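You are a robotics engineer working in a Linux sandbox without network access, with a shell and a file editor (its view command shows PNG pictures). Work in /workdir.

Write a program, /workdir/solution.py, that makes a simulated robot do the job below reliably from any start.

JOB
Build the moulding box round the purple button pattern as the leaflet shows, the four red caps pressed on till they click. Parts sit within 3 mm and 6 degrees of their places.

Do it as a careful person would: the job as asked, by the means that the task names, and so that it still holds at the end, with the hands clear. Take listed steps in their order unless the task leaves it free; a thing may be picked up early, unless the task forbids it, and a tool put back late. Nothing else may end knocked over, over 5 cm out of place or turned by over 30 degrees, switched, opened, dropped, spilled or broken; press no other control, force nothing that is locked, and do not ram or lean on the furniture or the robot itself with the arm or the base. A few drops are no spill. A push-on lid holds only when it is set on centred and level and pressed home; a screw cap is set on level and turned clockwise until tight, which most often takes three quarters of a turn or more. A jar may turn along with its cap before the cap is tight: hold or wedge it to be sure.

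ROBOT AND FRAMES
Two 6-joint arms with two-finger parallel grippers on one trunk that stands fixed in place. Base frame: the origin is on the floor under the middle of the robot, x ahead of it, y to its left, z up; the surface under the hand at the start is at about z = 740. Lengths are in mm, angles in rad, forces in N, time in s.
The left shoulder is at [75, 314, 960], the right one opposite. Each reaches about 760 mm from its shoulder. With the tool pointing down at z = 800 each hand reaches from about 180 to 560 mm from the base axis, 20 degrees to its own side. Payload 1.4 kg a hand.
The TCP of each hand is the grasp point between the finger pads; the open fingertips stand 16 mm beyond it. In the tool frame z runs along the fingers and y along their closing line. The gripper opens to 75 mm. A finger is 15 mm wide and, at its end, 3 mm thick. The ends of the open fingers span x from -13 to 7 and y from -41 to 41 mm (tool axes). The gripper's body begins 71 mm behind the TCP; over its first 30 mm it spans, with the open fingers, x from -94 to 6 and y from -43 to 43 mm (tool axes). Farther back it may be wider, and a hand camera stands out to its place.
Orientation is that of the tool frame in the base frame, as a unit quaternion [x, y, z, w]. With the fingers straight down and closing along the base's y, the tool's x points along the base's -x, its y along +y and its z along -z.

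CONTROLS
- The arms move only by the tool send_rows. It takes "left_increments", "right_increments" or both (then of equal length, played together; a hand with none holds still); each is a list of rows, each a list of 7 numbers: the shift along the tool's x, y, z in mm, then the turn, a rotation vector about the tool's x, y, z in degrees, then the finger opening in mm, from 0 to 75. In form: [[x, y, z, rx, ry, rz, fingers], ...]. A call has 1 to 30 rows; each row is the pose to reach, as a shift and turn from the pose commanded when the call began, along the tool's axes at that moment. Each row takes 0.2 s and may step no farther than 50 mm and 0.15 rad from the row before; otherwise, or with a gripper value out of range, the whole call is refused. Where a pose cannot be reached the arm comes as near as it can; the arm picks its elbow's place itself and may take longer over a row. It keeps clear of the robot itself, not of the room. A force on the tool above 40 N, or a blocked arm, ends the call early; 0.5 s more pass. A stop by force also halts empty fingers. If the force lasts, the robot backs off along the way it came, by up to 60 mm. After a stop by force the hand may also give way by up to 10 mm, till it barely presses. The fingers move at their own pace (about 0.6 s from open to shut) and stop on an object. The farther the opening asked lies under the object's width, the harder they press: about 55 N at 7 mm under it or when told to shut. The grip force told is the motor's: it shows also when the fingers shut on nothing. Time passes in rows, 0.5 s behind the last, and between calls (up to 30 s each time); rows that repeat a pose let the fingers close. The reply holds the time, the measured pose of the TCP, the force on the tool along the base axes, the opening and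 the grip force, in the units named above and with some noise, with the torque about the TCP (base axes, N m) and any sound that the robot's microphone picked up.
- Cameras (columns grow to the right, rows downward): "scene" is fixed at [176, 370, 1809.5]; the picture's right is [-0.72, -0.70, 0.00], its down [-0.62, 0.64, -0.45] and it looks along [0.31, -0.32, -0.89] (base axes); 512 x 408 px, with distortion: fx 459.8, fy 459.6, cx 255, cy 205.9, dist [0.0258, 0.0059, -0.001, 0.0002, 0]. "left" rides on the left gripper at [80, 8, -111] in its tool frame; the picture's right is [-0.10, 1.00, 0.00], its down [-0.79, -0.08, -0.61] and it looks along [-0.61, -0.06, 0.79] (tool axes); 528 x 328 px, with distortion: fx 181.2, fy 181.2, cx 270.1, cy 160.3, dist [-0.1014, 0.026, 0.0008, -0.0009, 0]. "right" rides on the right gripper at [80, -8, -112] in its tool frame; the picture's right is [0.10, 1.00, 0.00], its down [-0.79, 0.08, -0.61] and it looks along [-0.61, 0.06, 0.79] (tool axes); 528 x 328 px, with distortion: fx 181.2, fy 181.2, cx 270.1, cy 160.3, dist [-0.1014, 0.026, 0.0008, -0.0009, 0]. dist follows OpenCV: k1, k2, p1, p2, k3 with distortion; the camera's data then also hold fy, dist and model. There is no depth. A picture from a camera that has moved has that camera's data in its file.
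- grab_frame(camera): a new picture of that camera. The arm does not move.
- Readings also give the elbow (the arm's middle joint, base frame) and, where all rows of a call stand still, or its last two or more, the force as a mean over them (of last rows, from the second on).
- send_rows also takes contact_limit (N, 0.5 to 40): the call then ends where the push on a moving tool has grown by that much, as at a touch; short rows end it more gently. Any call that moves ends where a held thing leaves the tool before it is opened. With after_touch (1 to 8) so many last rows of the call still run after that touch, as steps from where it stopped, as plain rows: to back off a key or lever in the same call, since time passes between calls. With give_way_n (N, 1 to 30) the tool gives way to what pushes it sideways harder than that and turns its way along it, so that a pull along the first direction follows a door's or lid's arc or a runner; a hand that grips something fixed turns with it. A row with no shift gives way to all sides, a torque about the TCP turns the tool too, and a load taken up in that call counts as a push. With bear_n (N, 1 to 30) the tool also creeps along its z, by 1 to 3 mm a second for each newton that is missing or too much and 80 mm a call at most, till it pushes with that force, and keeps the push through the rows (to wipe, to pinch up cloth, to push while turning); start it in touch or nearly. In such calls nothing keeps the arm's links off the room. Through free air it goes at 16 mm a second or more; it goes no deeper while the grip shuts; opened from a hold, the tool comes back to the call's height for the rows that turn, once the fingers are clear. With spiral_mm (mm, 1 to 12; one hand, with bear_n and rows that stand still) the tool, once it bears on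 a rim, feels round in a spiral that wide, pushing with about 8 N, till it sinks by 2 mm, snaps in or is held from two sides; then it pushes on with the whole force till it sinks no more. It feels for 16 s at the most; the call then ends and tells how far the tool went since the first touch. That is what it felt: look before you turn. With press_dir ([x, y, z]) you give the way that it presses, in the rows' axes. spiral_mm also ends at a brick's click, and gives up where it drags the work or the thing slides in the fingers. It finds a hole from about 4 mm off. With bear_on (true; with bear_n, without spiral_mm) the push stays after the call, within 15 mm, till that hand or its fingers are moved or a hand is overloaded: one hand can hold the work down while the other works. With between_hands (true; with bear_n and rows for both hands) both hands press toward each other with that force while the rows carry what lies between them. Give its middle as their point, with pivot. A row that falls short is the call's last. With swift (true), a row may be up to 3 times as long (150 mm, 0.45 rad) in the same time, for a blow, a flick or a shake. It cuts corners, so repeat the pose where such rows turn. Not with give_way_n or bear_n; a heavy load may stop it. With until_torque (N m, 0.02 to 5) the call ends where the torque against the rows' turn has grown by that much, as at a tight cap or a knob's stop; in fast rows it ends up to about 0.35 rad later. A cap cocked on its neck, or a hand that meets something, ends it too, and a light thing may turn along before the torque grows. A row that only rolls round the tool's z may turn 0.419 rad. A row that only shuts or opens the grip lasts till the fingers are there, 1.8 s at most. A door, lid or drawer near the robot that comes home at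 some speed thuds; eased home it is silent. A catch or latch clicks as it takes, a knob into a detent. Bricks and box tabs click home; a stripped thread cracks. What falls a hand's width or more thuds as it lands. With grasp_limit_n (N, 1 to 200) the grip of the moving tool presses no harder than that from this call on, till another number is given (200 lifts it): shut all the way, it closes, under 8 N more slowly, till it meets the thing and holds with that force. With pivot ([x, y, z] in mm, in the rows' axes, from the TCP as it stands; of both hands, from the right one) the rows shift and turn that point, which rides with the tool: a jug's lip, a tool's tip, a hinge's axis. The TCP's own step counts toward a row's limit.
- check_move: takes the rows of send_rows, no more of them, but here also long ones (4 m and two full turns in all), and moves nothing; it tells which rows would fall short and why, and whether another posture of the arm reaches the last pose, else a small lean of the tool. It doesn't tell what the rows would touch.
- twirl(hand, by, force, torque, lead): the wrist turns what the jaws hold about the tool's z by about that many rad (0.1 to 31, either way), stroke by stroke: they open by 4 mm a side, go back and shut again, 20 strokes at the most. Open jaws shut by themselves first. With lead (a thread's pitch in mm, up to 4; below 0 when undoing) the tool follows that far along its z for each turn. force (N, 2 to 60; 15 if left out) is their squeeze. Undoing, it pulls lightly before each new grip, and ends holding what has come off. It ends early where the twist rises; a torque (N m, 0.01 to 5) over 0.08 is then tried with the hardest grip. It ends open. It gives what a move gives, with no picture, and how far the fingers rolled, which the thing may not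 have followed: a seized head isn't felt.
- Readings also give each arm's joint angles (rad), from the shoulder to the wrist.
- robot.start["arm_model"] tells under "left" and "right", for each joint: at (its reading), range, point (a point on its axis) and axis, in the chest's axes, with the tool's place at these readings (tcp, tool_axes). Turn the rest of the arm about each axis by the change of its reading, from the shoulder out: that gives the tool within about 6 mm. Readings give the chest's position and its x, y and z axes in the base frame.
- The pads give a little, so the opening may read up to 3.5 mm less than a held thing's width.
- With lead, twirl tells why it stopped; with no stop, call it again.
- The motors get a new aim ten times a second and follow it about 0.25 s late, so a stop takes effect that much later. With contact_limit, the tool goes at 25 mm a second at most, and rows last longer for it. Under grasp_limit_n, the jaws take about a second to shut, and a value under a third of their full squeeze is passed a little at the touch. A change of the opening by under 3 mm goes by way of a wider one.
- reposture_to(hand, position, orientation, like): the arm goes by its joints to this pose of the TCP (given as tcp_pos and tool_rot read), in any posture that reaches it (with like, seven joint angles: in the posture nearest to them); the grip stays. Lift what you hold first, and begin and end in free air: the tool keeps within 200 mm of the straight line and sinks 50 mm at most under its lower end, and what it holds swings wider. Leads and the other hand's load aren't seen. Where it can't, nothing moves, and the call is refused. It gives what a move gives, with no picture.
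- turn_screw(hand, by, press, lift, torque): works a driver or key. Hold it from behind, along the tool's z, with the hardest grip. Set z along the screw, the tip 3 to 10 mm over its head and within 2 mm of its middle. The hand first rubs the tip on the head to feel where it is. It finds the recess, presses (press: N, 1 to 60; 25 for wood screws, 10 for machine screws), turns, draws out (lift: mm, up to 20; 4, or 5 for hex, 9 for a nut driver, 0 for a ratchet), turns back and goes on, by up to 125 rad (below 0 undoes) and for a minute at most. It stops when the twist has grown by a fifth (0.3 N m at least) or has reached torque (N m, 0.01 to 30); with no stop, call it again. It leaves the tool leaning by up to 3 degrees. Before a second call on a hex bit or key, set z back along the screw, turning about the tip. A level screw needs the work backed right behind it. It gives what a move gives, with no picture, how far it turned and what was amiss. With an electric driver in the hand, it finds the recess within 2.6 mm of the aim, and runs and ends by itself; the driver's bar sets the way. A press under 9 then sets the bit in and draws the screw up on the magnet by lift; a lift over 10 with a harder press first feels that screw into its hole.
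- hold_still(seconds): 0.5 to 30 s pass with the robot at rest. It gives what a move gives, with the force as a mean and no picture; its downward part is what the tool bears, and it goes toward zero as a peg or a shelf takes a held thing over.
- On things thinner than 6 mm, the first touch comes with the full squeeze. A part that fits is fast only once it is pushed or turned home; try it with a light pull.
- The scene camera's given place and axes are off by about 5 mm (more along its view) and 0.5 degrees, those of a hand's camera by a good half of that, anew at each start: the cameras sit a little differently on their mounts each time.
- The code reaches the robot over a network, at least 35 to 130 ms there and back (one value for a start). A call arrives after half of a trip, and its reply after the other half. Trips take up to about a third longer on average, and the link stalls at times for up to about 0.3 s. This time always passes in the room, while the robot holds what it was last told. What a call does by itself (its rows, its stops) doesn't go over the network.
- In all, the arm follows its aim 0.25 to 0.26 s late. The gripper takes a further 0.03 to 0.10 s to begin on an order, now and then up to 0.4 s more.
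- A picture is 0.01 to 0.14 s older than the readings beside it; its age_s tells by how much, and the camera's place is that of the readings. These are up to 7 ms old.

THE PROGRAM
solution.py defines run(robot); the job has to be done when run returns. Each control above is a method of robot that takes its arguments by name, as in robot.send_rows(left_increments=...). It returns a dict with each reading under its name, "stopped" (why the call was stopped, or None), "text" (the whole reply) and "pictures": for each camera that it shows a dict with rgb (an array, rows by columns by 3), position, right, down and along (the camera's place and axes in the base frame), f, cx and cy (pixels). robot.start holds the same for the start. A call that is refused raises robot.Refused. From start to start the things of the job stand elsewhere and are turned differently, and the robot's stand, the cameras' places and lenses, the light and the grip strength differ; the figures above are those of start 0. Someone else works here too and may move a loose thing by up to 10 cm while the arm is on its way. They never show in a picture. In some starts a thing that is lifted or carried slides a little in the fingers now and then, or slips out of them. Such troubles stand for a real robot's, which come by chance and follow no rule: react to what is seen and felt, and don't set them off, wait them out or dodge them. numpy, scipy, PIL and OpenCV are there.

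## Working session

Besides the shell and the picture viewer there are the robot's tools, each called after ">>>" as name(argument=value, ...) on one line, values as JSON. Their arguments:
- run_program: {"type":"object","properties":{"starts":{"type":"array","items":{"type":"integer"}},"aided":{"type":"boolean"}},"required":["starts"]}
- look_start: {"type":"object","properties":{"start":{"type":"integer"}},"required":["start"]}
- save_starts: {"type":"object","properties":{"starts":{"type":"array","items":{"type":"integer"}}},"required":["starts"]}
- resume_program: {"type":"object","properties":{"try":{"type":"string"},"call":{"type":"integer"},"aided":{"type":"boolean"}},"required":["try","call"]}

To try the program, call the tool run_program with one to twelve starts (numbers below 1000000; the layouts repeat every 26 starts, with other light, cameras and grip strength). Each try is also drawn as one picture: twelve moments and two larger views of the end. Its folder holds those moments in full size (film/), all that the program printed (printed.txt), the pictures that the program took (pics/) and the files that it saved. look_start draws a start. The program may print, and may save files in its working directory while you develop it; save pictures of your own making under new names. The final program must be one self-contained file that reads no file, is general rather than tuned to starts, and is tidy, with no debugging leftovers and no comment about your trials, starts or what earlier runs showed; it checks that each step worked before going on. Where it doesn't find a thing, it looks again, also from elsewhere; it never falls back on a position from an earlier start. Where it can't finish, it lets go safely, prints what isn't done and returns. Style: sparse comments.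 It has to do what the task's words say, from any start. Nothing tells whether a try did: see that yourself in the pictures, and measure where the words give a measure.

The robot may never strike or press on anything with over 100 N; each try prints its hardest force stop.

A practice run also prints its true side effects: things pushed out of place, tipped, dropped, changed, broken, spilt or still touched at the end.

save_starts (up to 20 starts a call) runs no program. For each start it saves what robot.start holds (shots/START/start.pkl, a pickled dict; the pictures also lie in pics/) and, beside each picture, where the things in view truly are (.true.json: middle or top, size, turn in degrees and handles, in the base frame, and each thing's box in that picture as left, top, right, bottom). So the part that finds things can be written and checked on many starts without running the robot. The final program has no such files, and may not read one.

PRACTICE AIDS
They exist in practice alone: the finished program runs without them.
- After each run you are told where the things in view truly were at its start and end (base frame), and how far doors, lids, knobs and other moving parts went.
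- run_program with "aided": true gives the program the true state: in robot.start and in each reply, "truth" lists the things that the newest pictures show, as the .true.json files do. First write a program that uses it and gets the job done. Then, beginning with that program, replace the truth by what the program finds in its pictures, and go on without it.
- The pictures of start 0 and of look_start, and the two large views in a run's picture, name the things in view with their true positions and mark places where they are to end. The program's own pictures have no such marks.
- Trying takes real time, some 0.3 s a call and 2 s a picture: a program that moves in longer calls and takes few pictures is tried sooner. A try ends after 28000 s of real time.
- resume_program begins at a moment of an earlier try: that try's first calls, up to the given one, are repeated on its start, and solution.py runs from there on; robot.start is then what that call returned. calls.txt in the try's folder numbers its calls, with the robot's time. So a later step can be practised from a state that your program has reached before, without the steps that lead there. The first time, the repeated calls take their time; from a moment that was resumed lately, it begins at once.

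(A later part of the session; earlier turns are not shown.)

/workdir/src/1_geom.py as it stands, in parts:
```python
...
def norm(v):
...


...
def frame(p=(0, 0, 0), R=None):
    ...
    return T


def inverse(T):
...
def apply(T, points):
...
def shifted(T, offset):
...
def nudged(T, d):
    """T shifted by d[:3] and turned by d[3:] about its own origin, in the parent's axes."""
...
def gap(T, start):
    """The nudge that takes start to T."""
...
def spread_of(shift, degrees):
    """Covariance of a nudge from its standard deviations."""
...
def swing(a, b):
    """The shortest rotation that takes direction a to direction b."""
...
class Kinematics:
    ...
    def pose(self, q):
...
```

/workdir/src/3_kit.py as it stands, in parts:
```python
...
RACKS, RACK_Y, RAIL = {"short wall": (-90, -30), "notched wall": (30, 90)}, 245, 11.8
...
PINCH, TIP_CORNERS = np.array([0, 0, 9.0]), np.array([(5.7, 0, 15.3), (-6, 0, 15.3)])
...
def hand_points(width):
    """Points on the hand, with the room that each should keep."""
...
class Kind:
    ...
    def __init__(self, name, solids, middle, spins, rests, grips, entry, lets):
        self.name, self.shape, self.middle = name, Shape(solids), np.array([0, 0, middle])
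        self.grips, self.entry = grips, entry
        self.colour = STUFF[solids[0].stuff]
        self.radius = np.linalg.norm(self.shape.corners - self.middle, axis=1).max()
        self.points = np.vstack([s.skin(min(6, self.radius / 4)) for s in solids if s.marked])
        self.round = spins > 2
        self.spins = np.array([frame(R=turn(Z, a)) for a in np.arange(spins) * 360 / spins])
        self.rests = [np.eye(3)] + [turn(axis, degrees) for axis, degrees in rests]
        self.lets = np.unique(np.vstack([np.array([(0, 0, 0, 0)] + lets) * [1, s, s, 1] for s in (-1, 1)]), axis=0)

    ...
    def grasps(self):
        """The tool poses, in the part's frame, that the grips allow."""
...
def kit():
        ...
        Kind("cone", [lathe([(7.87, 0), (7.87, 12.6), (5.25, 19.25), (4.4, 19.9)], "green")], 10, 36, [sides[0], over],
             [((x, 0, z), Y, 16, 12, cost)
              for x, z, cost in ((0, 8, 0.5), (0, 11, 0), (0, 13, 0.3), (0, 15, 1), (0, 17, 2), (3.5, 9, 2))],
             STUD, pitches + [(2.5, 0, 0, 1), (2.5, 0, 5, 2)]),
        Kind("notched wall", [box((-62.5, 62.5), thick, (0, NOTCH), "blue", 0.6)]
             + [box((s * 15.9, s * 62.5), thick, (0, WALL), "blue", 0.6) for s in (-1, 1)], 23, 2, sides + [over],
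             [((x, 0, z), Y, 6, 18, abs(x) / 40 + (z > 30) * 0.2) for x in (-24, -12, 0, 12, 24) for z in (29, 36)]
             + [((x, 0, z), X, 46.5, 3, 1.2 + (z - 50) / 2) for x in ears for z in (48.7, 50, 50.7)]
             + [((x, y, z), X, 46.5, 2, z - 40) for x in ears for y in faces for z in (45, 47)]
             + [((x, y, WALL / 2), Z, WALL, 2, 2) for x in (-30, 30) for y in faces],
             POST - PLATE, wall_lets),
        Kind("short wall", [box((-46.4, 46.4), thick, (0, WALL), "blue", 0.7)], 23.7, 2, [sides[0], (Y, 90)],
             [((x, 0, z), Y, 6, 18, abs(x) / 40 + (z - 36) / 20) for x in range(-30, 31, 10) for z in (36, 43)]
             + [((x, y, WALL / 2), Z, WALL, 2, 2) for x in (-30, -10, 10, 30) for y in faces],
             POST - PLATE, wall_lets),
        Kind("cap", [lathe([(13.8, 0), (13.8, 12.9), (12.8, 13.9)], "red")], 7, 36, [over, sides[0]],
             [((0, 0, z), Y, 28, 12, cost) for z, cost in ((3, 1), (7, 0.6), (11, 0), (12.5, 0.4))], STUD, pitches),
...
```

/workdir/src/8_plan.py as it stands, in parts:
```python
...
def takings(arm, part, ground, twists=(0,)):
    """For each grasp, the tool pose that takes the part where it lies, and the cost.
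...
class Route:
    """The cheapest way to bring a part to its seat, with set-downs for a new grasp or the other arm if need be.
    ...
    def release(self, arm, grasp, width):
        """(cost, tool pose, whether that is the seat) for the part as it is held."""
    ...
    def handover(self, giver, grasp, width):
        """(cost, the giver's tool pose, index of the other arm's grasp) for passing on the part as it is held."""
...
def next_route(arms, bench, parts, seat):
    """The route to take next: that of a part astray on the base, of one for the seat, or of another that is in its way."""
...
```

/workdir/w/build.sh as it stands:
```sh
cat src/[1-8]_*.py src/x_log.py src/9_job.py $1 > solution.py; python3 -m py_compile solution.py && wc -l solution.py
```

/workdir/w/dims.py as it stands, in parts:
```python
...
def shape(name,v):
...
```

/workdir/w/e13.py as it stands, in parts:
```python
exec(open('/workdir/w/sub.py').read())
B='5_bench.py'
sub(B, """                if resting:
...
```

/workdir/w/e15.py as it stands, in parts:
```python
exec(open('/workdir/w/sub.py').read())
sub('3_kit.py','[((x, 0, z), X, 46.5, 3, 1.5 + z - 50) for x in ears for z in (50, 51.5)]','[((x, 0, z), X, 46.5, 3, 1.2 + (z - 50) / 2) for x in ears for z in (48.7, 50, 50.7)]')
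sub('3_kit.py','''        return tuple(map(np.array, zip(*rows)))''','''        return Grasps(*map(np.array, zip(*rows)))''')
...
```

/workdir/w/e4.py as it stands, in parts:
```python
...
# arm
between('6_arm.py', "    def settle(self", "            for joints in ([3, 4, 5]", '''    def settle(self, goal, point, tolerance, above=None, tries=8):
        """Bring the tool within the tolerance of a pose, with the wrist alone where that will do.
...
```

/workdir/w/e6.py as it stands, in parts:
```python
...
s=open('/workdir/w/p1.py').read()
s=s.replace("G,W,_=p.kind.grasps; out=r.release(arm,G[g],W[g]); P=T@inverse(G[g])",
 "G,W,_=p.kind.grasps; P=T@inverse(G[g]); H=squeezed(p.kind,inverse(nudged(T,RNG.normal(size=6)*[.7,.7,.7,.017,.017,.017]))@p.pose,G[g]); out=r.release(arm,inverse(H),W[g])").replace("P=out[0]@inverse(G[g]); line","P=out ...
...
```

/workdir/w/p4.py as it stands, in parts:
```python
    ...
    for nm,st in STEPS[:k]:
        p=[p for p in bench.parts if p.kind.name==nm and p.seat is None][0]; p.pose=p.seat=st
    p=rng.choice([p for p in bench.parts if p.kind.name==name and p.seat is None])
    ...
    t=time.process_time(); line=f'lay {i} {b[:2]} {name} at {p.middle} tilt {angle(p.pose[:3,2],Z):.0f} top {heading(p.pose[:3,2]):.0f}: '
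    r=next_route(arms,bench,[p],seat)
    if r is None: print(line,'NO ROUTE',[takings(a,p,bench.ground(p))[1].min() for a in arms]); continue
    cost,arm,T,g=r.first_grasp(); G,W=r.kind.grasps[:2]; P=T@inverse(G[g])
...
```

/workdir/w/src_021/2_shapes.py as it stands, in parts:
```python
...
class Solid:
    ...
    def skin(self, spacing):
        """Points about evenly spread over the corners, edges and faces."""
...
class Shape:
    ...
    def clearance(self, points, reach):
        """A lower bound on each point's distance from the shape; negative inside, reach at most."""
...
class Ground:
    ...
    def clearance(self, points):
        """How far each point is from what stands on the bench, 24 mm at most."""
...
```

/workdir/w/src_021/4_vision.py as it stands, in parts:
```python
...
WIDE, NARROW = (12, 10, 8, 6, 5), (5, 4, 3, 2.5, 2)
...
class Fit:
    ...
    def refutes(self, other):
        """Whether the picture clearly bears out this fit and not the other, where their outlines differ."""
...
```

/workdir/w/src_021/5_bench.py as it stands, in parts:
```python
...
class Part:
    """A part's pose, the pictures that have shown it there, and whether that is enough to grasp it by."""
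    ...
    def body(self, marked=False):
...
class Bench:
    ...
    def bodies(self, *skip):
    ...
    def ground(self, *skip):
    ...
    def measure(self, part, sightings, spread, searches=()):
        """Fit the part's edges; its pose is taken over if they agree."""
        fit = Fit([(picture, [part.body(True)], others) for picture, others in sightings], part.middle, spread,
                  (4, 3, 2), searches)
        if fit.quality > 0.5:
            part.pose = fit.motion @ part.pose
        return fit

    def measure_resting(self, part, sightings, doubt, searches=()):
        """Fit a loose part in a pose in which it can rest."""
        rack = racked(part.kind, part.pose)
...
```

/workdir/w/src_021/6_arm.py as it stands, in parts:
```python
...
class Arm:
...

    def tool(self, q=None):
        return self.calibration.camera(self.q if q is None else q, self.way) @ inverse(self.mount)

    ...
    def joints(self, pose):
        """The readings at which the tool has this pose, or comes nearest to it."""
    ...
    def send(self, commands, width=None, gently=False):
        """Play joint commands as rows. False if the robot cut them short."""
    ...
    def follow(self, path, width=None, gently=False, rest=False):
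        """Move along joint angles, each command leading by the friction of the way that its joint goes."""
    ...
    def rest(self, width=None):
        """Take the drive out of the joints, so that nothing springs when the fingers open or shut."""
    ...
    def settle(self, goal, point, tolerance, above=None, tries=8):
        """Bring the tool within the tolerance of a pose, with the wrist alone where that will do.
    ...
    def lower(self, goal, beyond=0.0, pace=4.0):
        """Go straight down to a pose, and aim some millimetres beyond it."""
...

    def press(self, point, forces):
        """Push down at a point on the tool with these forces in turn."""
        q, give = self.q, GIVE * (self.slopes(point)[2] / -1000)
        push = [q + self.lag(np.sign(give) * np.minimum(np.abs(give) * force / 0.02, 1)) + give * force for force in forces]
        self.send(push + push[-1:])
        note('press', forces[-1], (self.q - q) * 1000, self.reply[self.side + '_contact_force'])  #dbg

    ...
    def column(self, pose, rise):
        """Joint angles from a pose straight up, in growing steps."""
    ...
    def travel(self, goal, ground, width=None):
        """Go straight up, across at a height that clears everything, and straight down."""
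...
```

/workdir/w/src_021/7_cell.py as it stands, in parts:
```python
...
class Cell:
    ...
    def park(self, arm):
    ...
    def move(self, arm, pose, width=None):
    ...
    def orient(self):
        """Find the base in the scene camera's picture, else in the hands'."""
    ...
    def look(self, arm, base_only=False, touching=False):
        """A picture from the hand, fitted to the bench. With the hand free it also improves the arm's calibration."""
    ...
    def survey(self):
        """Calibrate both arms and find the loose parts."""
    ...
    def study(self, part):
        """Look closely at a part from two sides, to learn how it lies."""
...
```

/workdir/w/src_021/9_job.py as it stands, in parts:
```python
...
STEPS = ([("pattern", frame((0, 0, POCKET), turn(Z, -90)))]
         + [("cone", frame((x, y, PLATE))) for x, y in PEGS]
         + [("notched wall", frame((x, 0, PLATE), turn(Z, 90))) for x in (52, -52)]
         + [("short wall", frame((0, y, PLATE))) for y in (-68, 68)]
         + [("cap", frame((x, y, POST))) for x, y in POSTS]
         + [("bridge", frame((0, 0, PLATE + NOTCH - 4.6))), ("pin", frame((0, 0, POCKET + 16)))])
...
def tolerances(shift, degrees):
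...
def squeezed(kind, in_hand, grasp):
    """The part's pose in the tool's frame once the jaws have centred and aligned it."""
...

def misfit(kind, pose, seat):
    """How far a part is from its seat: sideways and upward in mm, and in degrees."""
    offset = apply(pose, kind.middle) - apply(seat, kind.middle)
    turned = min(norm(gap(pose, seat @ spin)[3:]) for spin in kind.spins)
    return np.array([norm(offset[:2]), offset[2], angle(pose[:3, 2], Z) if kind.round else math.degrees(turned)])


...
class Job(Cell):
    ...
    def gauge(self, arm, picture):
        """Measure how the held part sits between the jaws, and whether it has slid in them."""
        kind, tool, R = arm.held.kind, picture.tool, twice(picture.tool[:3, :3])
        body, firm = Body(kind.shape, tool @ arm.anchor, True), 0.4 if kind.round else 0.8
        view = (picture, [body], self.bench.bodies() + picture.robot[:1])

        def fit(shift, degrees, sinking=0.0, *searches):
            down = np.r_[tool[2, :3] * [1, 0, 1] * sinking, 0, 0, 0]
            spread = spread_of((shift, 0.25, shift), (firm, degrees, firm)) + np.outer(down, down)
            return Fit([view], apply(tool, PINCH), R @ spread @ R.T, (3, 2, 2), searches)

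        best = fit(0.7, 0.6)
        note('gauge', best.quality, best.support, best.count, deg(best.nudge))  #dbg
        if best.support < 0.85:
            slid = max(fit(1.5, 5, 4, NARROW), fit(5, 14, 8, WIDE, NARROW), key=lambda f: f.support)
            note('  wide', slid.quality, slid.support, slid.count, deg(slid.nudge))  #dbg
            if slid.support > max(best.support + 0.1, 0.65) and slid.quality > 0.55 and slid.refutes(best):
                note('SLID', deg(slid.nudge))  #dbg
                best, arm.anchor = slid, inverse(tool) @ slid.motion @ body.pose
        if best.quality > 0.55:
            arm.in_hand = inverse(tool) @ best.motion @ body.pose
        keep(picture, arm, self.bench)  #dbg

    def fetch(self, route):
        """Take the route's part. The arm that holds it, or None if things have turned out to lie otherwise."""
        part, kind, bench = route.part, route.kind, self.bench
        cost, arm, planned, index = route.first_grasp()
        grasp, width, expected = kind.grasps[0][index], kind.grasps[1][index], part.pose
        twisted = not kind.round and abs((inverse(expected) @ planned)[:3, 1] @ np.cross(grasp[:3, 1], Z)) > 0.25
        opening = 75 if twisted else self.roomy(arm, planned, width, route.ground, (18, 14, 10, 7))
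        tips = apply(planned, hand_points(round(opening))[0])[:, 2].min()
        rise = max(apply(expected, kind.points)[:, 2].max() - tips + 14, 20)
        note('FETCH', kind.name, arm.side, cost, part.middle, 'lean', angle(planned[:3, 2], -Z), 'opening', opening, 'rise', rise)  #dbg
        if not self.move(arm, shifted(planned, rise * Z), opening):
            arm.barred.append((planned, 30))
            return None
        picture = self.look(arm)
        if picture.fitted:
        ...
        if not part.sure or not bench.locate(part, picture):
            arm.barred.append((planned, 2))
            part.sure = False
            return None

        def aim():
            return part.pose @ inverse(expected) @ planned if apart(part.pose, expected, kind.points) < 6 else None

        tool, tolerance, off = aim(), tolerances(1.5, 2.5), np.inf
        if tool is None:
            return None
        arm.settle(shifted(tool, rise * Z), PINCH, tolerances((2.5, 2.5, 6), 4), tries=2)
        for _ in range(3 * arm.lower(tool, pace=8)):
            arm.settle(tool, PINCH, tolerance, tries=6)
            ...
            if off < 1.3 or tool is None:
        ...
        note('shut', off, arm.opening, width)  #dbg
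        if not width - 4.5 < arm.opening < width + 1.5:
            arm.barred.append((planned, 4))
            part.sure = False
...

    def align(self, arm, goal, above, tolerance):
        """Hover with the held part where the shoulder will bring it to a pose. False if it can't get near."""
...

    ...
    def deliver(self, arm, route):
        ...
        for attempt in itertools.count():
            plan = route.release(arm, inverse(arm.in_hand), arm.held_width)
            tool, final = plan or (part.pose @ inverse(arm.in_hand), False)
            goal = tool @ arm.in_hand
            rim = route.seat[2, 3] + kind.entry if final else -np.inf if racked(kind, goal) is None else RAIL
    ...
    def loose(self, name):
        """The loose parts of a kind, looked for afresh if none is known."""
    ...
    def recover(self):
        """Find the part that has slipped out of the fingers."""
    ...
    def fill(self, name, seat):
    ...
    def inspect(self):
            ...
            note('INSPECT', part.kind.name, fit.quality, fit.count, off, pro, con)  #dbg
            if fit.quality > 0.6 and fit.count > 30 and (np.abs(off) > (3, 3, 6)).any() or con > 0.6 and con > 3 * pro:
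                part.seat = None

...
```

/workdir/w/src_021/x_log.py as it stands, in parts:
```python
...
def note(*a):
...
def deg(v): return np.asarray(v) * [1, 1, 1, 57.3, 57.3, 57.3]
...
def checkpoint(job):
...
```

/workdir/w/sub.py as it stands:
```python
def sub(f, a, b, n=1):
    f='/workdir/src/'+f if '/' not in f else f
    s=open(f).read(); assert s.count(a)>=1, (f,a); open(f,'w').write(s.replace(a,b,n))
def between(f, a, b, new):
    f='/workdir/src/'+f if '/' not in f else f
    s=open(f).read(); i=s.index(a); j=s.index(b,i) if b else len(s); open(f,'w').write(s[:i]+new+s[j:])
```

```bash
cd /workdir; python3 - <<'E'
exec(open('/workdir/w/sub.py').read())
sub('w/p4.py','''        p=[p for p in bench.parts if p.kind.name==nm and p.seat is None][0]; p.pose=p.seat=st''','''        for p in [p for p in bench.parts if p.kind.name==nm and p.seat is None][:1]: p.pose=p.seat=st''')
sub('w/p4.py','''    r=next_route(arms,bench,[p],seat)''','''    if len(sys.argv)>3 and trial not in map(int,sys.argv[3:]): continue
    line=f'{trial} '+line; r=next_route(arms,bench,[p],seat)''')
sub('w/p4.py',"[takings(a,p,bench.ground(p))[1].min() for a in arms]","np.array([takings(a,p,bench.ground(p))[1].min() for a in arms])")
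E
(timeout 570 python3 w/p4.py 1 26 > w/p_a.txt 2>&1 &) ; timeout 570 python3 w/p4.py 2 26 > w/p_b.txt 2>&1; sleep 5; tail -n +8 w/p_a.txt | cut -c1-290; tail -n +8 w/p_b.txt | cut -c1-290
```

```text
0 lay 12 [565.  80.] notched wall at [109.32 267.3   11.85] tilt 106 top 14:  NO ROUTE [inf inf]
1 lay 22 [565. 130.] notched wall at [ 62.72 207.44  14.08] tilt 90 top 4: [30.1] True w46.5 l lean 30 bend 0.62 j4 0.08 j5 0.06 tw 2 -> release inf False [ 39.79 205.67  14.08] tilt 90; pass 22.4 l lean 60 bend 1.99 j4 0.57 j5 -1.45 w6.0 r lean 65 bend 1.07 j4 -1.13 j5 1.75 -> 5.4 True [-
2 lay 22 [565. 130.] short wall at [ -5.11 243.26  11.11] tilt 91 top 173: [21.9] True w47.5 l lean 16 bend 0.86 j4 0.28 j5 -1.74 tw 0 -> release inf False [ 18.39 240.22  11.57] tilt 91; pass 19.1 l lean 30 bend 1.04 j4 -0.46 j5 -1.04 w6.0 r lean 64 bend 2.40 j4 0.34 j5 -1.85 -> 2.7 True 
3 lay 11 [465. -20.] short wall at [-57.09 155.52   2.88] tilt 90 top 176: [23.3] True w47.5 l lean 0 bend 1.51 j4 0.00 j5 -1.15 tw 0 -> release inf False [-33.45 153.92   2.88] tilt 90; pass 19.6 l lean 30 bend 0.98 j4 -0.46 j5 -0.79 w6.0 r lean 72 bend 2.42 j4 0.48 j5 -1.82 -> 1.5 True [
4 lay 19 [565.  80.] notched wall at [-14.42 269.25  36.46] tilt 50 top 143: [15.7] True w46.5 l lean 66 bend 2.02 j4 -0.70 j5 -0.07 tw 3 -> release 11.1 False [ 30. 245.   0.] tilt 0; pass 60.6 l lean 60 bend 1.46 j4 -0.97 j5 -1.02 w47.5 r lean 48 bend 1.27 j4 -0.73 j5 0.64 -> 41.3 False 
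5 lay 7 [515.  30.] notched wall at [109.82 270.49  10.43] tilt 71 top 178: [24.6] True w46.5 l lean 23 bend 0.84 j4 -0.10 j5 -0.10 tw 3 -> release inf False [131.53 269.81   2.87] tilt 71; pass 19.7 l lean 30 bend 1.03 j4 -0.49 j5 0.89 w6.0 r lean 31 bend 1.54 j4 -0.26 j5 -1.66 -> 2.7 Tru
6 lay 7 [515.  30.] notched wall at [ 68.3  216.95  20.93] tilt 143 top -172:  NO ROUTE [inf inf]
7 lay 1 [615.  80.] short wall at [-13.13 221.2   12.64] tilt 81 top 162: [24.7] True w47.5 l lean 39 bend 0.78 j4 0.64 j5 0.98 tw 20 -> release inf False [  9.15 214.01   8.94] tilt 81; pass 19.0 l lean 60 bend 1.93 j4 -0.69 j5 -1.28 w6.0 r lean 52 bend 1.17 j4 -0.90 j5 -0.16 -> 2.6 True 
8 lay 5 [565. -20.] notched wall at [130.2  201.42  18.75] tilt 134 top 179:  NO ROUTE [inf inf]
9 lay 25 [565. -20.] short wall at [-129.59  227.49    2.18] tilt 90 top 5:  NO ROUTE [inf inf]
10 lay 4 [565. -20.] notched wall at [110.74 137.23  30.82] tilt 88 top -16:  NO ROUTE [inf inf]
11 lay 22 [565. 130.] short wall at [ -0.84 166.11   8.88] tilt 89 top 1: [33.7] True w47.5 l lean 2 bend 0.71 j4 0.03 j5 1.51 tw 0 -> release inf False [-24.54 165.75   8.5 ] tilt 89; pass 31.4 l lean 45 bend 1.41 j4 -0.76 j5 1.63 w6.0 r lean 51 bend 1.52 j4 -0.78 j5 0.64 -> 13.9 True [-0
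12 lay 16 [565.  80.] notched wall at [ 66.54 157.28  18.33] tilt 90 top 4: [38.5] True w46.5 l lean 31 bend 0.48 j4 0.00 j5 0.24 tw 3 -> release inf False [ 43.59 155.84  18.4 ] tilt 90; pass 33.3 l lean 60 bend 1.52 j4 -0.97 j5 -1.27 w6.0 r lean 59 bend 1.25 j4 -0.91 j5 0.59 -> 17.0 Fals
13 lay 21 [565.  80.] short wall at [-10.48 197.33   8.17] tilt 92 top -4: [24.1] True w47.5 l lean 18 bend 0.69 j4 -0.31 j5 -1.59 tw 0 -> release inf False [-34.11 199.07   8.99] tilt 92; pass 21.5 l lean 30 bend 1.03 j4 -0.52 j5 1.76 w6.0 r lean 39 bend 1.91 j4 0.06 j5 -1.83 -> 6.2 True 
14 lay 20 [515. -20.] notched wall at [105.73 226.02  11.93] tilt 113 top -5: [32.8] True w46.5 l lean 25 bend 0.33 j4 0.01 j5 0.01 tw 0 -> release inf False [ 84.69 227.78  21.05] tilt 113; pass 19.1 l lean 60 bend 1.70 j4 -0.77 j5 0.19 w6.0 r lean 67 bend 1.70 j4 -1.14 j5 0.92 -> 1.9 Tru
15 lay 24 [565. -20.] short wall at [-64.81 161.83   2.18] tilt 90 top 3:  NO ROUTE [inf inf]
16 lay 23 [565. -20.] notched wall at [106.88 248.82  11.82] tilt 68 top 171: [29.2] True w46.5 l lean 32 bend 0.67 j4 -0.08 j5 -0.10 tw 0 -> release inf False [127.98 245.32   3.35] tilt 68; pass 22.3 l lean 45 bend 0.99 j4 -0.78 j5 1.40 w46.5 r lean 33 bend 1.22 j4 -0.29 j5 -0.47 -> 2.6 
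17 lay 9 [565. -20.] short wall at [-110.36  184.44    8.34] tilt 88 top -2: [20.3] True w47.5 l lean 2 bend 1.48 j4 0.02 j5 1.77 tw 0 -> release inf False [-134.03  185.12    7.46] tilt 88; pass 18.2 l lean 45 bend 1.60 j4 -0.62 j5 1.31 w6.0 r lean 48 bend 1.08 j4 -0.83 j5 0.09 -> 1.5 Tru
18 lay 16 [565.  80.] notched wall at [ 71.82 219.97  10.96] tilt 109 top -180:  NO ROUTE [inf inf]
19 lay 18 [615. -70.] notched wall at [117.94 255.1   15.11] tilt 81 top 178: [26.8] True w46.5 l lean 51 bend 0.80 j4 0.09 j5 0.25 tw 1 -> release inf False [140.64 254.14  11.58] tilt 81; pass 21.4 l lean 45 bend 1.86 j4 0.43 j5 -1.88 w6.0 r lean 24 bend 1.02 j4 -0.39 j5 -1.34 -> 5.4 Tru
20 lay 21 [565.  80.] notched wall at [ 50.89 274.42  26.51] tilt 83 top 28: [33.9] True w47.5 l lean 11 bend 0.74 j4 -0.12 j5 1.78 tw 0 -> release inf False [ 30.69 263.79  23.7 ] tilt 83; pass 31.0 l lean 45 bend 1.12 j4 -0.75 j5 0.38 w6.0 r lean 44 bend 1.97 j4 -0.34 j5 -1.84 -> 17.3 Fa
21 lay 3 [515. -70.] notched wall at [  7.27 239.47  14.08] tilt 90 top 13: [22.2] True w47.5 l lean 12 bend 0.83 j4 -0.16 j5 -0.99 tw 0 -> release inf False [-15.16 234.38  14.08] tilt 90; pass 18.2 l lean 30 bend 0.95 j4 -0.51 j5 1.85 w6.0 r lean 70 bend 2.16 j4 0.46 j5 1.08 -> 3.4 True 
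22 lay 3 [515. -70.] notched wall at [ -4.95 193.39  16.32] tilt 51 top -177: [16.2] True w46.5 l lean 57 bend 1.87 j4 0.56 j5 0.42 tw 0 -> release 13.7 False [ 30. 320.   0.] tilt 0; pass 22.3 l lean 30 bend 1.61 j4 0.08 j5 -1.69 w6.0 r lean 33 bend 0.93 j4 -0.56 j5 -1.85 -> 7.4 True [52.
23 lay 11 [465. -20.] short wall at [ -4.05 192.26  10.76] tilt 79 top 38: [20.1] True w47.5 l lean 11 bend 1.40 j4 0.16 j5 -0.52 tw 0 -> release inf False [-22.45 178.01   6.31] tilt 79; pass 17.8 l lean 45 bend 1.73 j4 -0.50 j5 -1.63 w6.0 r lean 48 bend 1.18 j4 -0.83 j5 0.07 -> 1.5 True 
24 lay 3 [515. -70.] notched wall at [  6.49 172.12   9.1 ] tilt 84 top -8: [21.6] True w47.5 l lean 5 bend 0.94 j4 -0.01 j5 1.82 tw 0 -> release inf False [-16.18 175.2    6.68] tilt 84; pass 18.8 l lean 45 bend 1.10 j4 -0.74 j5 -0.09 w6.0 r lean 43 bend 1.36 j4 -0.55 j5 0.63 -> 3.4 True 
25 lay 14 [515. -70.] notched wall at [128.73 238.89  17.09] tilt 72 top -14: [21.8] True w46.5 l lean 43 bend 0.87 j4 -0.11 j5 0.06 tw 0 -> release inf False [107.49 244.04   9.94] tilt 72; pass 19.8 l lean 60 bend 1.59 j4 -0.97 j5 -1.53 w6.0 r lean 52 bend 1.36 j4 -0.71 j5 0.57 -> 3.4 Tr
0 lay 21 [565.  80.] notched wall at [ -9.43 138.79  14.32] tilt 94 top 27: [37.4] True w47.5 l lean 28 bend 1.05 j4 -0.45 j5 -1.02 tw 0 -> release inf False [-29.92 128.49  15.96] tilt 94; pass 33.1 l lean 45 bend 1.91 j4 -0.20 j5 -1.78 w46.5 r lean 39 bend 1.24 j4 -0.67 j5 0.98 -> 17.3 F
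1 lay 18 [615. -70.] short wall at [-46.65 166.25   7.29] tilt 101 top 172: [21.9] True w47.5 l lean 9 bend 0.76 j4 0.02 j5 1.67 tw 0 -> release inf False [-23.6  162.91  11.63] tilt 101; pass 17.7 l lean 60 bend 1.14 j4 -1.02 j5 1.77 w6.0 r lean 32 bend 1.70 j4 0.12 j5 -1.73 -> 3.0 True [
2 lay 14 [515. -70.] notched wall at [ 65.08 188.42   9.69] tilt 105 top 179: [22.5] True w47.5 l lean 21 bend 0.75 j4 -0.19 j5 -1.18 tw 0 -> release inf False [ 87.34 188.16  15.48] tilt 105; pass 17.3 l lean 45 bend 1.16 j4 -0.75 j5 0.62 w6.0 r lean 38 bend 1.87 j4 -0.11 j5 -1.71 -> 3.4 
3 lay 24 [565. -20.] short wall at [ -3.25 153.09   2.18] tilt 90 top 13:  NO ROUTE [inf inf]
4 lay 15 [465.  30.] notched wall at [128.27 172.72  18.92] tilt 43 top 4:  NO ROUTE [inf inf]
5 lay 5 [565. -20.] notched wall at [108.22 140.68  19.7 ] tilt 75 top 12: [22.2] True w46.5 l lean 45 bend 0.62 j4 0.31 j5 0.36 tw 0 -> release inf False [ 86.47 136.08  13.79] tilt 75; pass 19.0 l lean 60 bend 1.70 j4 -0.77 j5 0.19 w6.0 r lean 54 bend 1.36 j4 -0.94 j5 0.56 -> 1.9 True [-
6 lay 11 [465. -20.] short wall at [ 10.48 221.67   8.8 ] tilt 76 top 4:  NO ROUTE [inf inf]
7 lay 15 [465.  30.] notched wall at [130.86 190.73  18.4 ] tilt 43 top 0:  NO ROUTE [inf inf]
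8 lay 11 [465. -20.] short wall at [-60.06 228.88  18.63] tilt 79 top 10: [18.3] True w47.5 l lean 11 bend 1.80 j4 0.06 j5 -1.26 tw 20 -> release inf False [-82.9  224.66  13.94] tilt 79; pass 14.6 l lean 30 bend 1.59 j4 0.28 j5 -1.84 w6.0 r lean 72 bend 0.92 j4 -1.24 j5 -0.18 -> 0.0 True 
9 lay 13 [515. -70.] notched wall at [ 13.84 230.29  12.45] tilt 103 top 158: [21.5] True w47.5 l lean 18 bend 1.03 j4 -0.29 j5 1.24 tw 0 -> release inf False [ 34.69 221.97  17.44] tilt 103; pass 18.6 l lean 60 bend 1.14 j4 -1.02 j5 1.78 w6.0 r lean 49 bend 2.00 j4 0.32 j5 1.50 -> 3.7 Tru
10 lay 6 [615.  80.] short wall at [-56.55 271.05  12.99] tilt 97 top 35: [28.6] True w47.5 l lean 34 bend 0.85 j4 -0.56 j5 -1.04 tw 0 -> release inf False [-75.82 257.55  15.86] tilt 97; pass 24.8 l lean 30 bend 0.95 j4 -0.52 j5 1.50 w6.0 r lean 40 bend 1.86 j4 0.27 j5 -1.63 -> 9.4 True [
11 lay 2 [515.  30.] short wall at [-50.89 150.77   6.18] tilt 90 top -3: [20.5] True w47.5 l lean 1 bend 1.34 j4 0.02 j5 1.77 tw 0 -> release inf False [-74.55 151.98   6.35] tilt 90; pass 18.5 l lean 45 bend 1.21 j4 -0.75 j5 0.87 w6.0 r lean 42 bend 1.29 j4 -0.61 j5 0.78 -> 0.6 True [  0
12 lay 15 [465.  30.] notched wall at [ -9.99 139.91  14.86] tilt 94 top 157: [22.7] True w47.5 l lean 11 bend 1.45 j4 -0.18 j5 -1.68 tw 0 -> release inf False [ 11.2  131.09  16.31] tilt 94; pass 20.6 l lean 30 bend 0.98 j4 -0.46 j5 -0.79 w6.0 r lean 65 bend 2.42 j4 0.02 j5 -1.87 -> 2.8 T
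13 lay 13 [515. -70.] notched wall at [120.12 265.6   17.68] tilt 93 top -0: [24.2] True w46.5 l lean 34 bend 0.73 j4 -0.10 j5 0.16 tw 0 -> release inf False [ 97.15 265.6   18.94] tilt 93; pass 17.9 l lean 60 bend 0.91 j4 -1.04 j5 -1.69 w6.0 r lean 66 bend 2.35 j4 -0.26 j5 -1.64 -> 0.4 Tr
14 lay 1 [615.  80.] notched wall at [120.2  269.71   9.85] tilt 105 top -13:  NO ROUTE [inf inf]
15 lay 2 [515.  30.] short wall at [-13.74 169.42   8.62] tilt 87 top 170: [20.6] True w47.5 l lean 3 bend 1.03 j4 0.01 j5 1.52 tw 0 -> release inf False [  9.56 165.23   7.45] tilt 87; pass 18.5 l lean 60 bend 1.14 j4 -1.02 j5 1.78 w6.0 r lean 38 bend 1.81 j4 0.24 j5 -1.63 -> 2.2 True [  
16 lay 20 [515. -20.] notched wall at [ 14.71 249.12  12.36] tilt 105 top -177: [0.5] False w6.0 l lean 0 bend 1.18 j4 0.00 j5 -1.30 tw 0 -> release 0.5 False [-30. 275.   0.] tilt 0; pass 28.8 l lean 30 bend 0.87 j4 -0.48 j5 -0.07 w47.5 r lean 63 bend 2.38 j4 -0.03 j5 -1.82 -> 9.9 False [
17 lay 13 [515. -70.] short wall at [-54.55 132.35  14.13] tilt 89 top -178: [20.3] True w47.5 l lean 8 bend 0.93 j4 -0.12 j5 -0.95 tw 0 -> release inf False [-30.88 133.3   13.64] tilt 89; pass 18.2 l lean 45 bend 1.60 j4 -0.61 j5 1.31 w6.0 r lean 48 bend 1.08 j4 -0.83 j5 0.09 -> 1.5 True
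18 lay 25 [565. -20.] notched wall at [105.2  147.19  21.42] tilt 85 top -10: [35.3] True w47.5 l lean 45 bend 0.30 j4 0.61 j5 0.90 tw 40 -> release inf False [ 82.68 151.34  19.26] tilt 85; pass 22.5 l lean 60 bend 1.87 j4 -0.82 j5 1.69 w46.5 r lean 66 bend 1.44 j4 -1.03 j5 0.17 -> 3.6 Tr
19 lay 11 [465. -20.] short wall at [-113.56  261.44    9.18] tilt 84 top 14: [17.6] True w47.5 l lean 4 bend 2.17 j4 0.03 j5 1.76 tw 0 -> release inf False [-136.43  255.82    6.53] tilt 84; pass 14.3 l lean 30 bend 0.88 j4 -0.48 j5 0.16 w6.0 r lean 61 bend 2.31 j4 -0.43 j5 -1.82 -> 0.0 T
20 lay 7 [515.  30.] notched wall at [ 58.11 240.6   31.94] tilt 107 top 28: [22.2] True w47.5 l lean 39 bend 0.75 j4 -0.66 j5 1.83 tw 0 -> release inf False [ 38.73 230.23  38.71] tilt 107; pass 18.7 l lean 30 bend 1.34 j4 -0.40 j5 1.27 w46.5 r lean 34 bend 1.44 j4 -0.57 j5 0.81 -> 2.4 Tr
21 lay 4 [565. -20.] notched wall at [-12.1  255.05  35.96] tilt 109 top 9: [36.6] True w46.5 l lean 26 bend 0.69 j4 -0.34 j5 0.43 tw 0 -> release inf False [-33.54 251.77  43.61] tilt 109; pass 34.2 l lean 60 bend 1.52 j4 -0.97 j5 -1.27 w6.0 r lean 59 bend 1.25 j4 -0.91 j5 0.59 -> 17.9 Fa
22 lay 6 [615.  80.] notched wall at [123.44 137.92  15.49] tilt 122 top -179:  NO ROUTE [inf inf]
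23 lay 16 [565.  80.] notched wall at [ 69.14 248.6   29.83] tilt 130 top 166:  NO ROUTE [inf inf]
24 lay 15 [465.  30.] short wall at [-134.23  215.77    2.18] tilt 90 top 22:  NO ROUTE [inf inf]
25 lay 1 [615.  80.] notched wall at [126.41 153.89  17.53] tilt 47 top 3: [6.8] False w6.0 l lean 19 bend 0.59 j4 0.32 j5 -1.49 tw 0 -> release 3.4 False [-30. 290.   0.] tilt 0; pass inf 8
```

```bash
cd /workdir; cat > w/e16.py <<'E'
exec(open('/workdir/w/sub.py').read())
sub('3_kit.py','''        self.points = np.vstack([s.skin(min(6, self.radius / 4)) for s in solids if s.marked])
        self.round = spins > 2
''','''        self.round = spins > 2
        self.points = np.vstack([s.skin(min(6, self.radius / 4)) for s in solids if s.marked]
                                + [self.shape.corners] * (name in RACKS))
''')
sub('3_kit.py','for y in faces for z in (45, 47)]','for y in faces for z in (45, 46.7, 48.3)]')
sub('5_bench.py','''        if fit.quality > 0.5:
            part.pose = fit.motion @ part.pose
        return fit
''','''        if fit.quality > 0.5:
            before, part.pose = part.pose, fit.motion @ part.pose
            if part.kind.round:
                part.pose[:3, :3] = swing(before[:3, 2], part.pose[:3, 2]) @ before[:3, :3]
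        return fit
''')
sub('6_arm.py','''    def press(self, point, forces):''','''    def slide(self, goal):
        """Go to a nearby pose in a straight line."""
        start, step = self.tool(), gap(goal, self.tool())
        shares = np.linspace(0, 1, 2 + int(norm(step[:3]) / 7))[1:]
        return self.follow([self.joints(nudged(start, step * share)) for share in shares], gently=True)

    def press(self, point, forces):''')
J='9_job.py'
sub(J,'''def misfit(''','''def gripped(kind, in_hand, width):
    """Whether jaws so wide can hold the part in this pose: they reach it, and the hand isn't in it."""
    pads = np.array([(x, s * (width / 2 - 1), z) for s in (-1, 1) for z in range(-21, 16, 3) for x in range(-15, 6, 2)
                     if x > 0.93 * z - 20.5])
    reached = kind.shape.clearance(apply(inverse(in_hand), pads), 9).reshape(2, -1).min(1)
    return reached.max() < 1 and kind.shape.clearance(apply(inverse(in_hand), hand_points(round(width + 6))[0]), 9).min() > -1


def misfit(''')
sub(J,'''            if slid.support > max(best.support + 0.1, 0.65) and slid.quality > 0.55 and slid.refutes(best):
                note('SLID', deg(slid.nudge))  #dbg
                best, arm.anchor = slid, inverse(tool) @ slid.motion @ body.pose
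''','''            in_hand = inverse(tool) @ slid.motion @ body.pose
            clear = slid.support > max(best.support + 0.1, 0.65) and slid.quality > 0.55
            if clear and gripped(kind, in_hand, arm.held_width) and slid.refutes(best):
                note('SLID', deg(slid.nudge))  #dbg
                best, arm.anchor = slid, in_hand
''')
between(J,'        grasp, width, expected =','        opening = 75','''        (grasp, width, _, slant), expected = (column[index] for column in kind.grasps), part.pose
        twisted = not kind.round and abs(planned[:3, 1] @ np.cross((expected @ grasp)[:3, 1], Z)) > 0.25
''')
sub(J,'tool, tolerance, off = aim(), tolerances(1.5, 2.5), np.inf','tool, tolerance, off = aim(), tolerances(1.5, 2.5) if slant > 5 else tolerances(1.1, 1.5), np.inf')
sub(J,'for _ in range(3 * arm.lower(tool, pace=8)):','for _ in range(3 * arm.lower(tool, -2.5, pace=6)):')
between(J,'''        if not width - 4.5 < arm.opening''','''            arm.barred.append((planned, 4))''','''        if not arm.grips(width):
''')
sub('6_arm.py','''    def tool(self, q=None):''','''    def grips(self, width):
        return width - 4.5 < self.opening < width + 1.5

    def tool(self, q=None):''')
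sub(J,'''    def align(self, arm, goal, above, tolerance):''','''    def hand_over(self, giver, tool, index):
        """Hold the part out for the other arm to take with one of its grasps. The arm that then holds it."""
        taker, part, kind = self.other(giver), giver.held, giver.held.kind
        grasp, width = kind.grasps.poses[index], kind.grasps.widths[index]
        note('HANDOVER', giver.side, width)  #dbg
        self.move(giver, tool)
        giver.rest()
        picture = self.look(giver)
        self.gauge(giver, picture)
        offered, off = Part(kind, picture.tool @ giver.in_hand), np.inf
        if taker.travel(offered.pose @ grasp @ frame(-60 * Z), self.bench.ground(), width + 20):
            for back, searches in ((25, (NARROW,)), (0, ()), (0, ())):
                picture = self.look(taker)
                others = self.bench.bodies() + picture.robot + giver.bodies()[:1]
                fit = self.bench.measure(offered, [(picture, others)], spread_of(2, 1), searches)
                goal = offered.pose @ grasp @ frame(-back * Z)
                note('  offered', fit.quality, fit.count, deg(fit.nudge))  #dbg
                if norm(gap(goal, taker.tool())[:3]) > 8 and not taker.slide(goal):
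                    break
                off = taker.settle(goal, PINCH, tolerances(1.2, 2), tries=5) + back
        if off < 3:
            taker.rest(0)
            taker.send([taker.command])
        note('shut', off, taker.opening, width)  #dbg
        holder, other = (taker, giver) if taker.grips(width) else (giver, taker)
        if holder is taker:
            taker.in_hand = taker.anchor = squeezed(kind, inverse(taker.tool()) @ offered.pose, grasp)
            taker.held, taker.held_width, giver.held = part, width, None
        else:
            giver.barred.append((tool, 6))
        other.rest(other.opening + 12 if holder is taker else width + 20)
        other.slide(other.tool() @ frame(-50 * Z))
        self.park(other)
        holder.synced = False
        self.gauge(holder, self.look(holder))
        return holder

    def align(self, arm, goal, above, tolerance):''')
between(J,'''            plan = route.release(''','''            goal = tool @ arm.in_hand''','''            cost, tool, final = route.release(arm, inverse(arm.in_hand), arm.held_width)
            if cost > Route.DEAR and kind.name in RACKS and attempt < 4:
                passed, *meeting = route.handover(arm, inverse(arm.in_hand), arm.held_width)
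                if passed < cost:
                    arm = self.hand_over(arm, *meeting)
                    continue
''')
sub(J,'''            if fit.quality > 0.6 and fit.count > 30 and (np.abs(off) > (3, 3, 6)).any() or con > 0.6 and con > 3 * pro:''','''            shifted_since = fit.quality > 0.6 and fit.count > 30 and (np.abs(off) > (4.5, 3.5, 12)).any()
            if shifted_since or con > 0.6 and con > 3 * pro:''')
E
python3 w/e16.py; cat > w/d2.py <<'E'


def _build(self):
    self.orient(); self.survey()
    rng = np.random.default_rng(int(abs(self.robot.start['left_tcp_pos'][0] * 1000 + self.robot.start['pictures']['left']['rgb'].sum())))
    name, seat = STEPS[rng.choice([3, 4, 4, 5, 6])]
    for _ in range(5):
        route = next_route(self.arms, self.bench, self.loose(name), seat)
        if not route.part.sure: self.study(route.part)
        elif arm := self.fetch(route): break
    offset = np.r_[rng.uniform(-25, 15), rng.uniform(-90, 0), 70]
    arm.travel(shifted(arm.tool(), offset), self.bench.ground())
    note('TOSS', name, offset)
    arm.send([arm.command], 75)
    other = [p for p in self.bench.parts if p.kind.name == name][0]
    other.seat = np.eye(4)
    self.recover()
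    checkpoint(self)
    self.fill(name, seat)
    print('FILLED', name)
Job.build = _build
BUDGET = 260
E
sh w/build.sh w/d2.py; (timeout 570 python3 w/p4.py 1 26 > w/p_a.txt 2>&1 &) ; timeout 570 python3 w/p4.py 2 26 > w/p_b.txt 2>&1; sleep 5; grep -h "NO ROUTE\|Error" w/p_a.txt w/p_b.txt | cut -c1-200
```

```text
2438 solution.py
0 lay 12 [565.  80.] notched wall at [109.32 267.3   11.96] tilt 112 top 13:  NO ROUTE [inf inf]
6 lay 7 [515.  30.] notched wall at [ 68.3  216.95  21.06] tilt 143 top -172:  NO ROUTE [inf inf]
8 lay 5 [565. -20.] notched wall at [130.2  201.42  18.79] tilt 134 top 179:  NO ROUTE [inf inf]
18 lay 16 [565.  80.] notched wall at [ 71.82 219.97  10.96] tilt 109 top -180:  NO ROUTE [inf inf]
4 lay 15 [465.  30.] notched wall at [128.27 172.72  21.12] tilt 49 top 7:  NO ROUTE [inf inf]
7 lay 15 [465.  30.] notched wall at [130.86 190.73  27.18] tilt 59 top 7:  NO ROUTE [inf inf]
14 lay 1 [615.  80.] notched wall at [120.2  269.71  10.13] tilt 104 top -13:  NO ROUTE [inf inf]
22 lay 6 [615.  80.] notched wall at [123.44 137.92  15.76] tilt 124 top -179:  NO ROUTE [inf inf]
23 lay 16 [565.  80.] notched wall at [ 69.14 248.6   30.26] tilt 126 top 167:  NO ROUTE [inf inf]
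```

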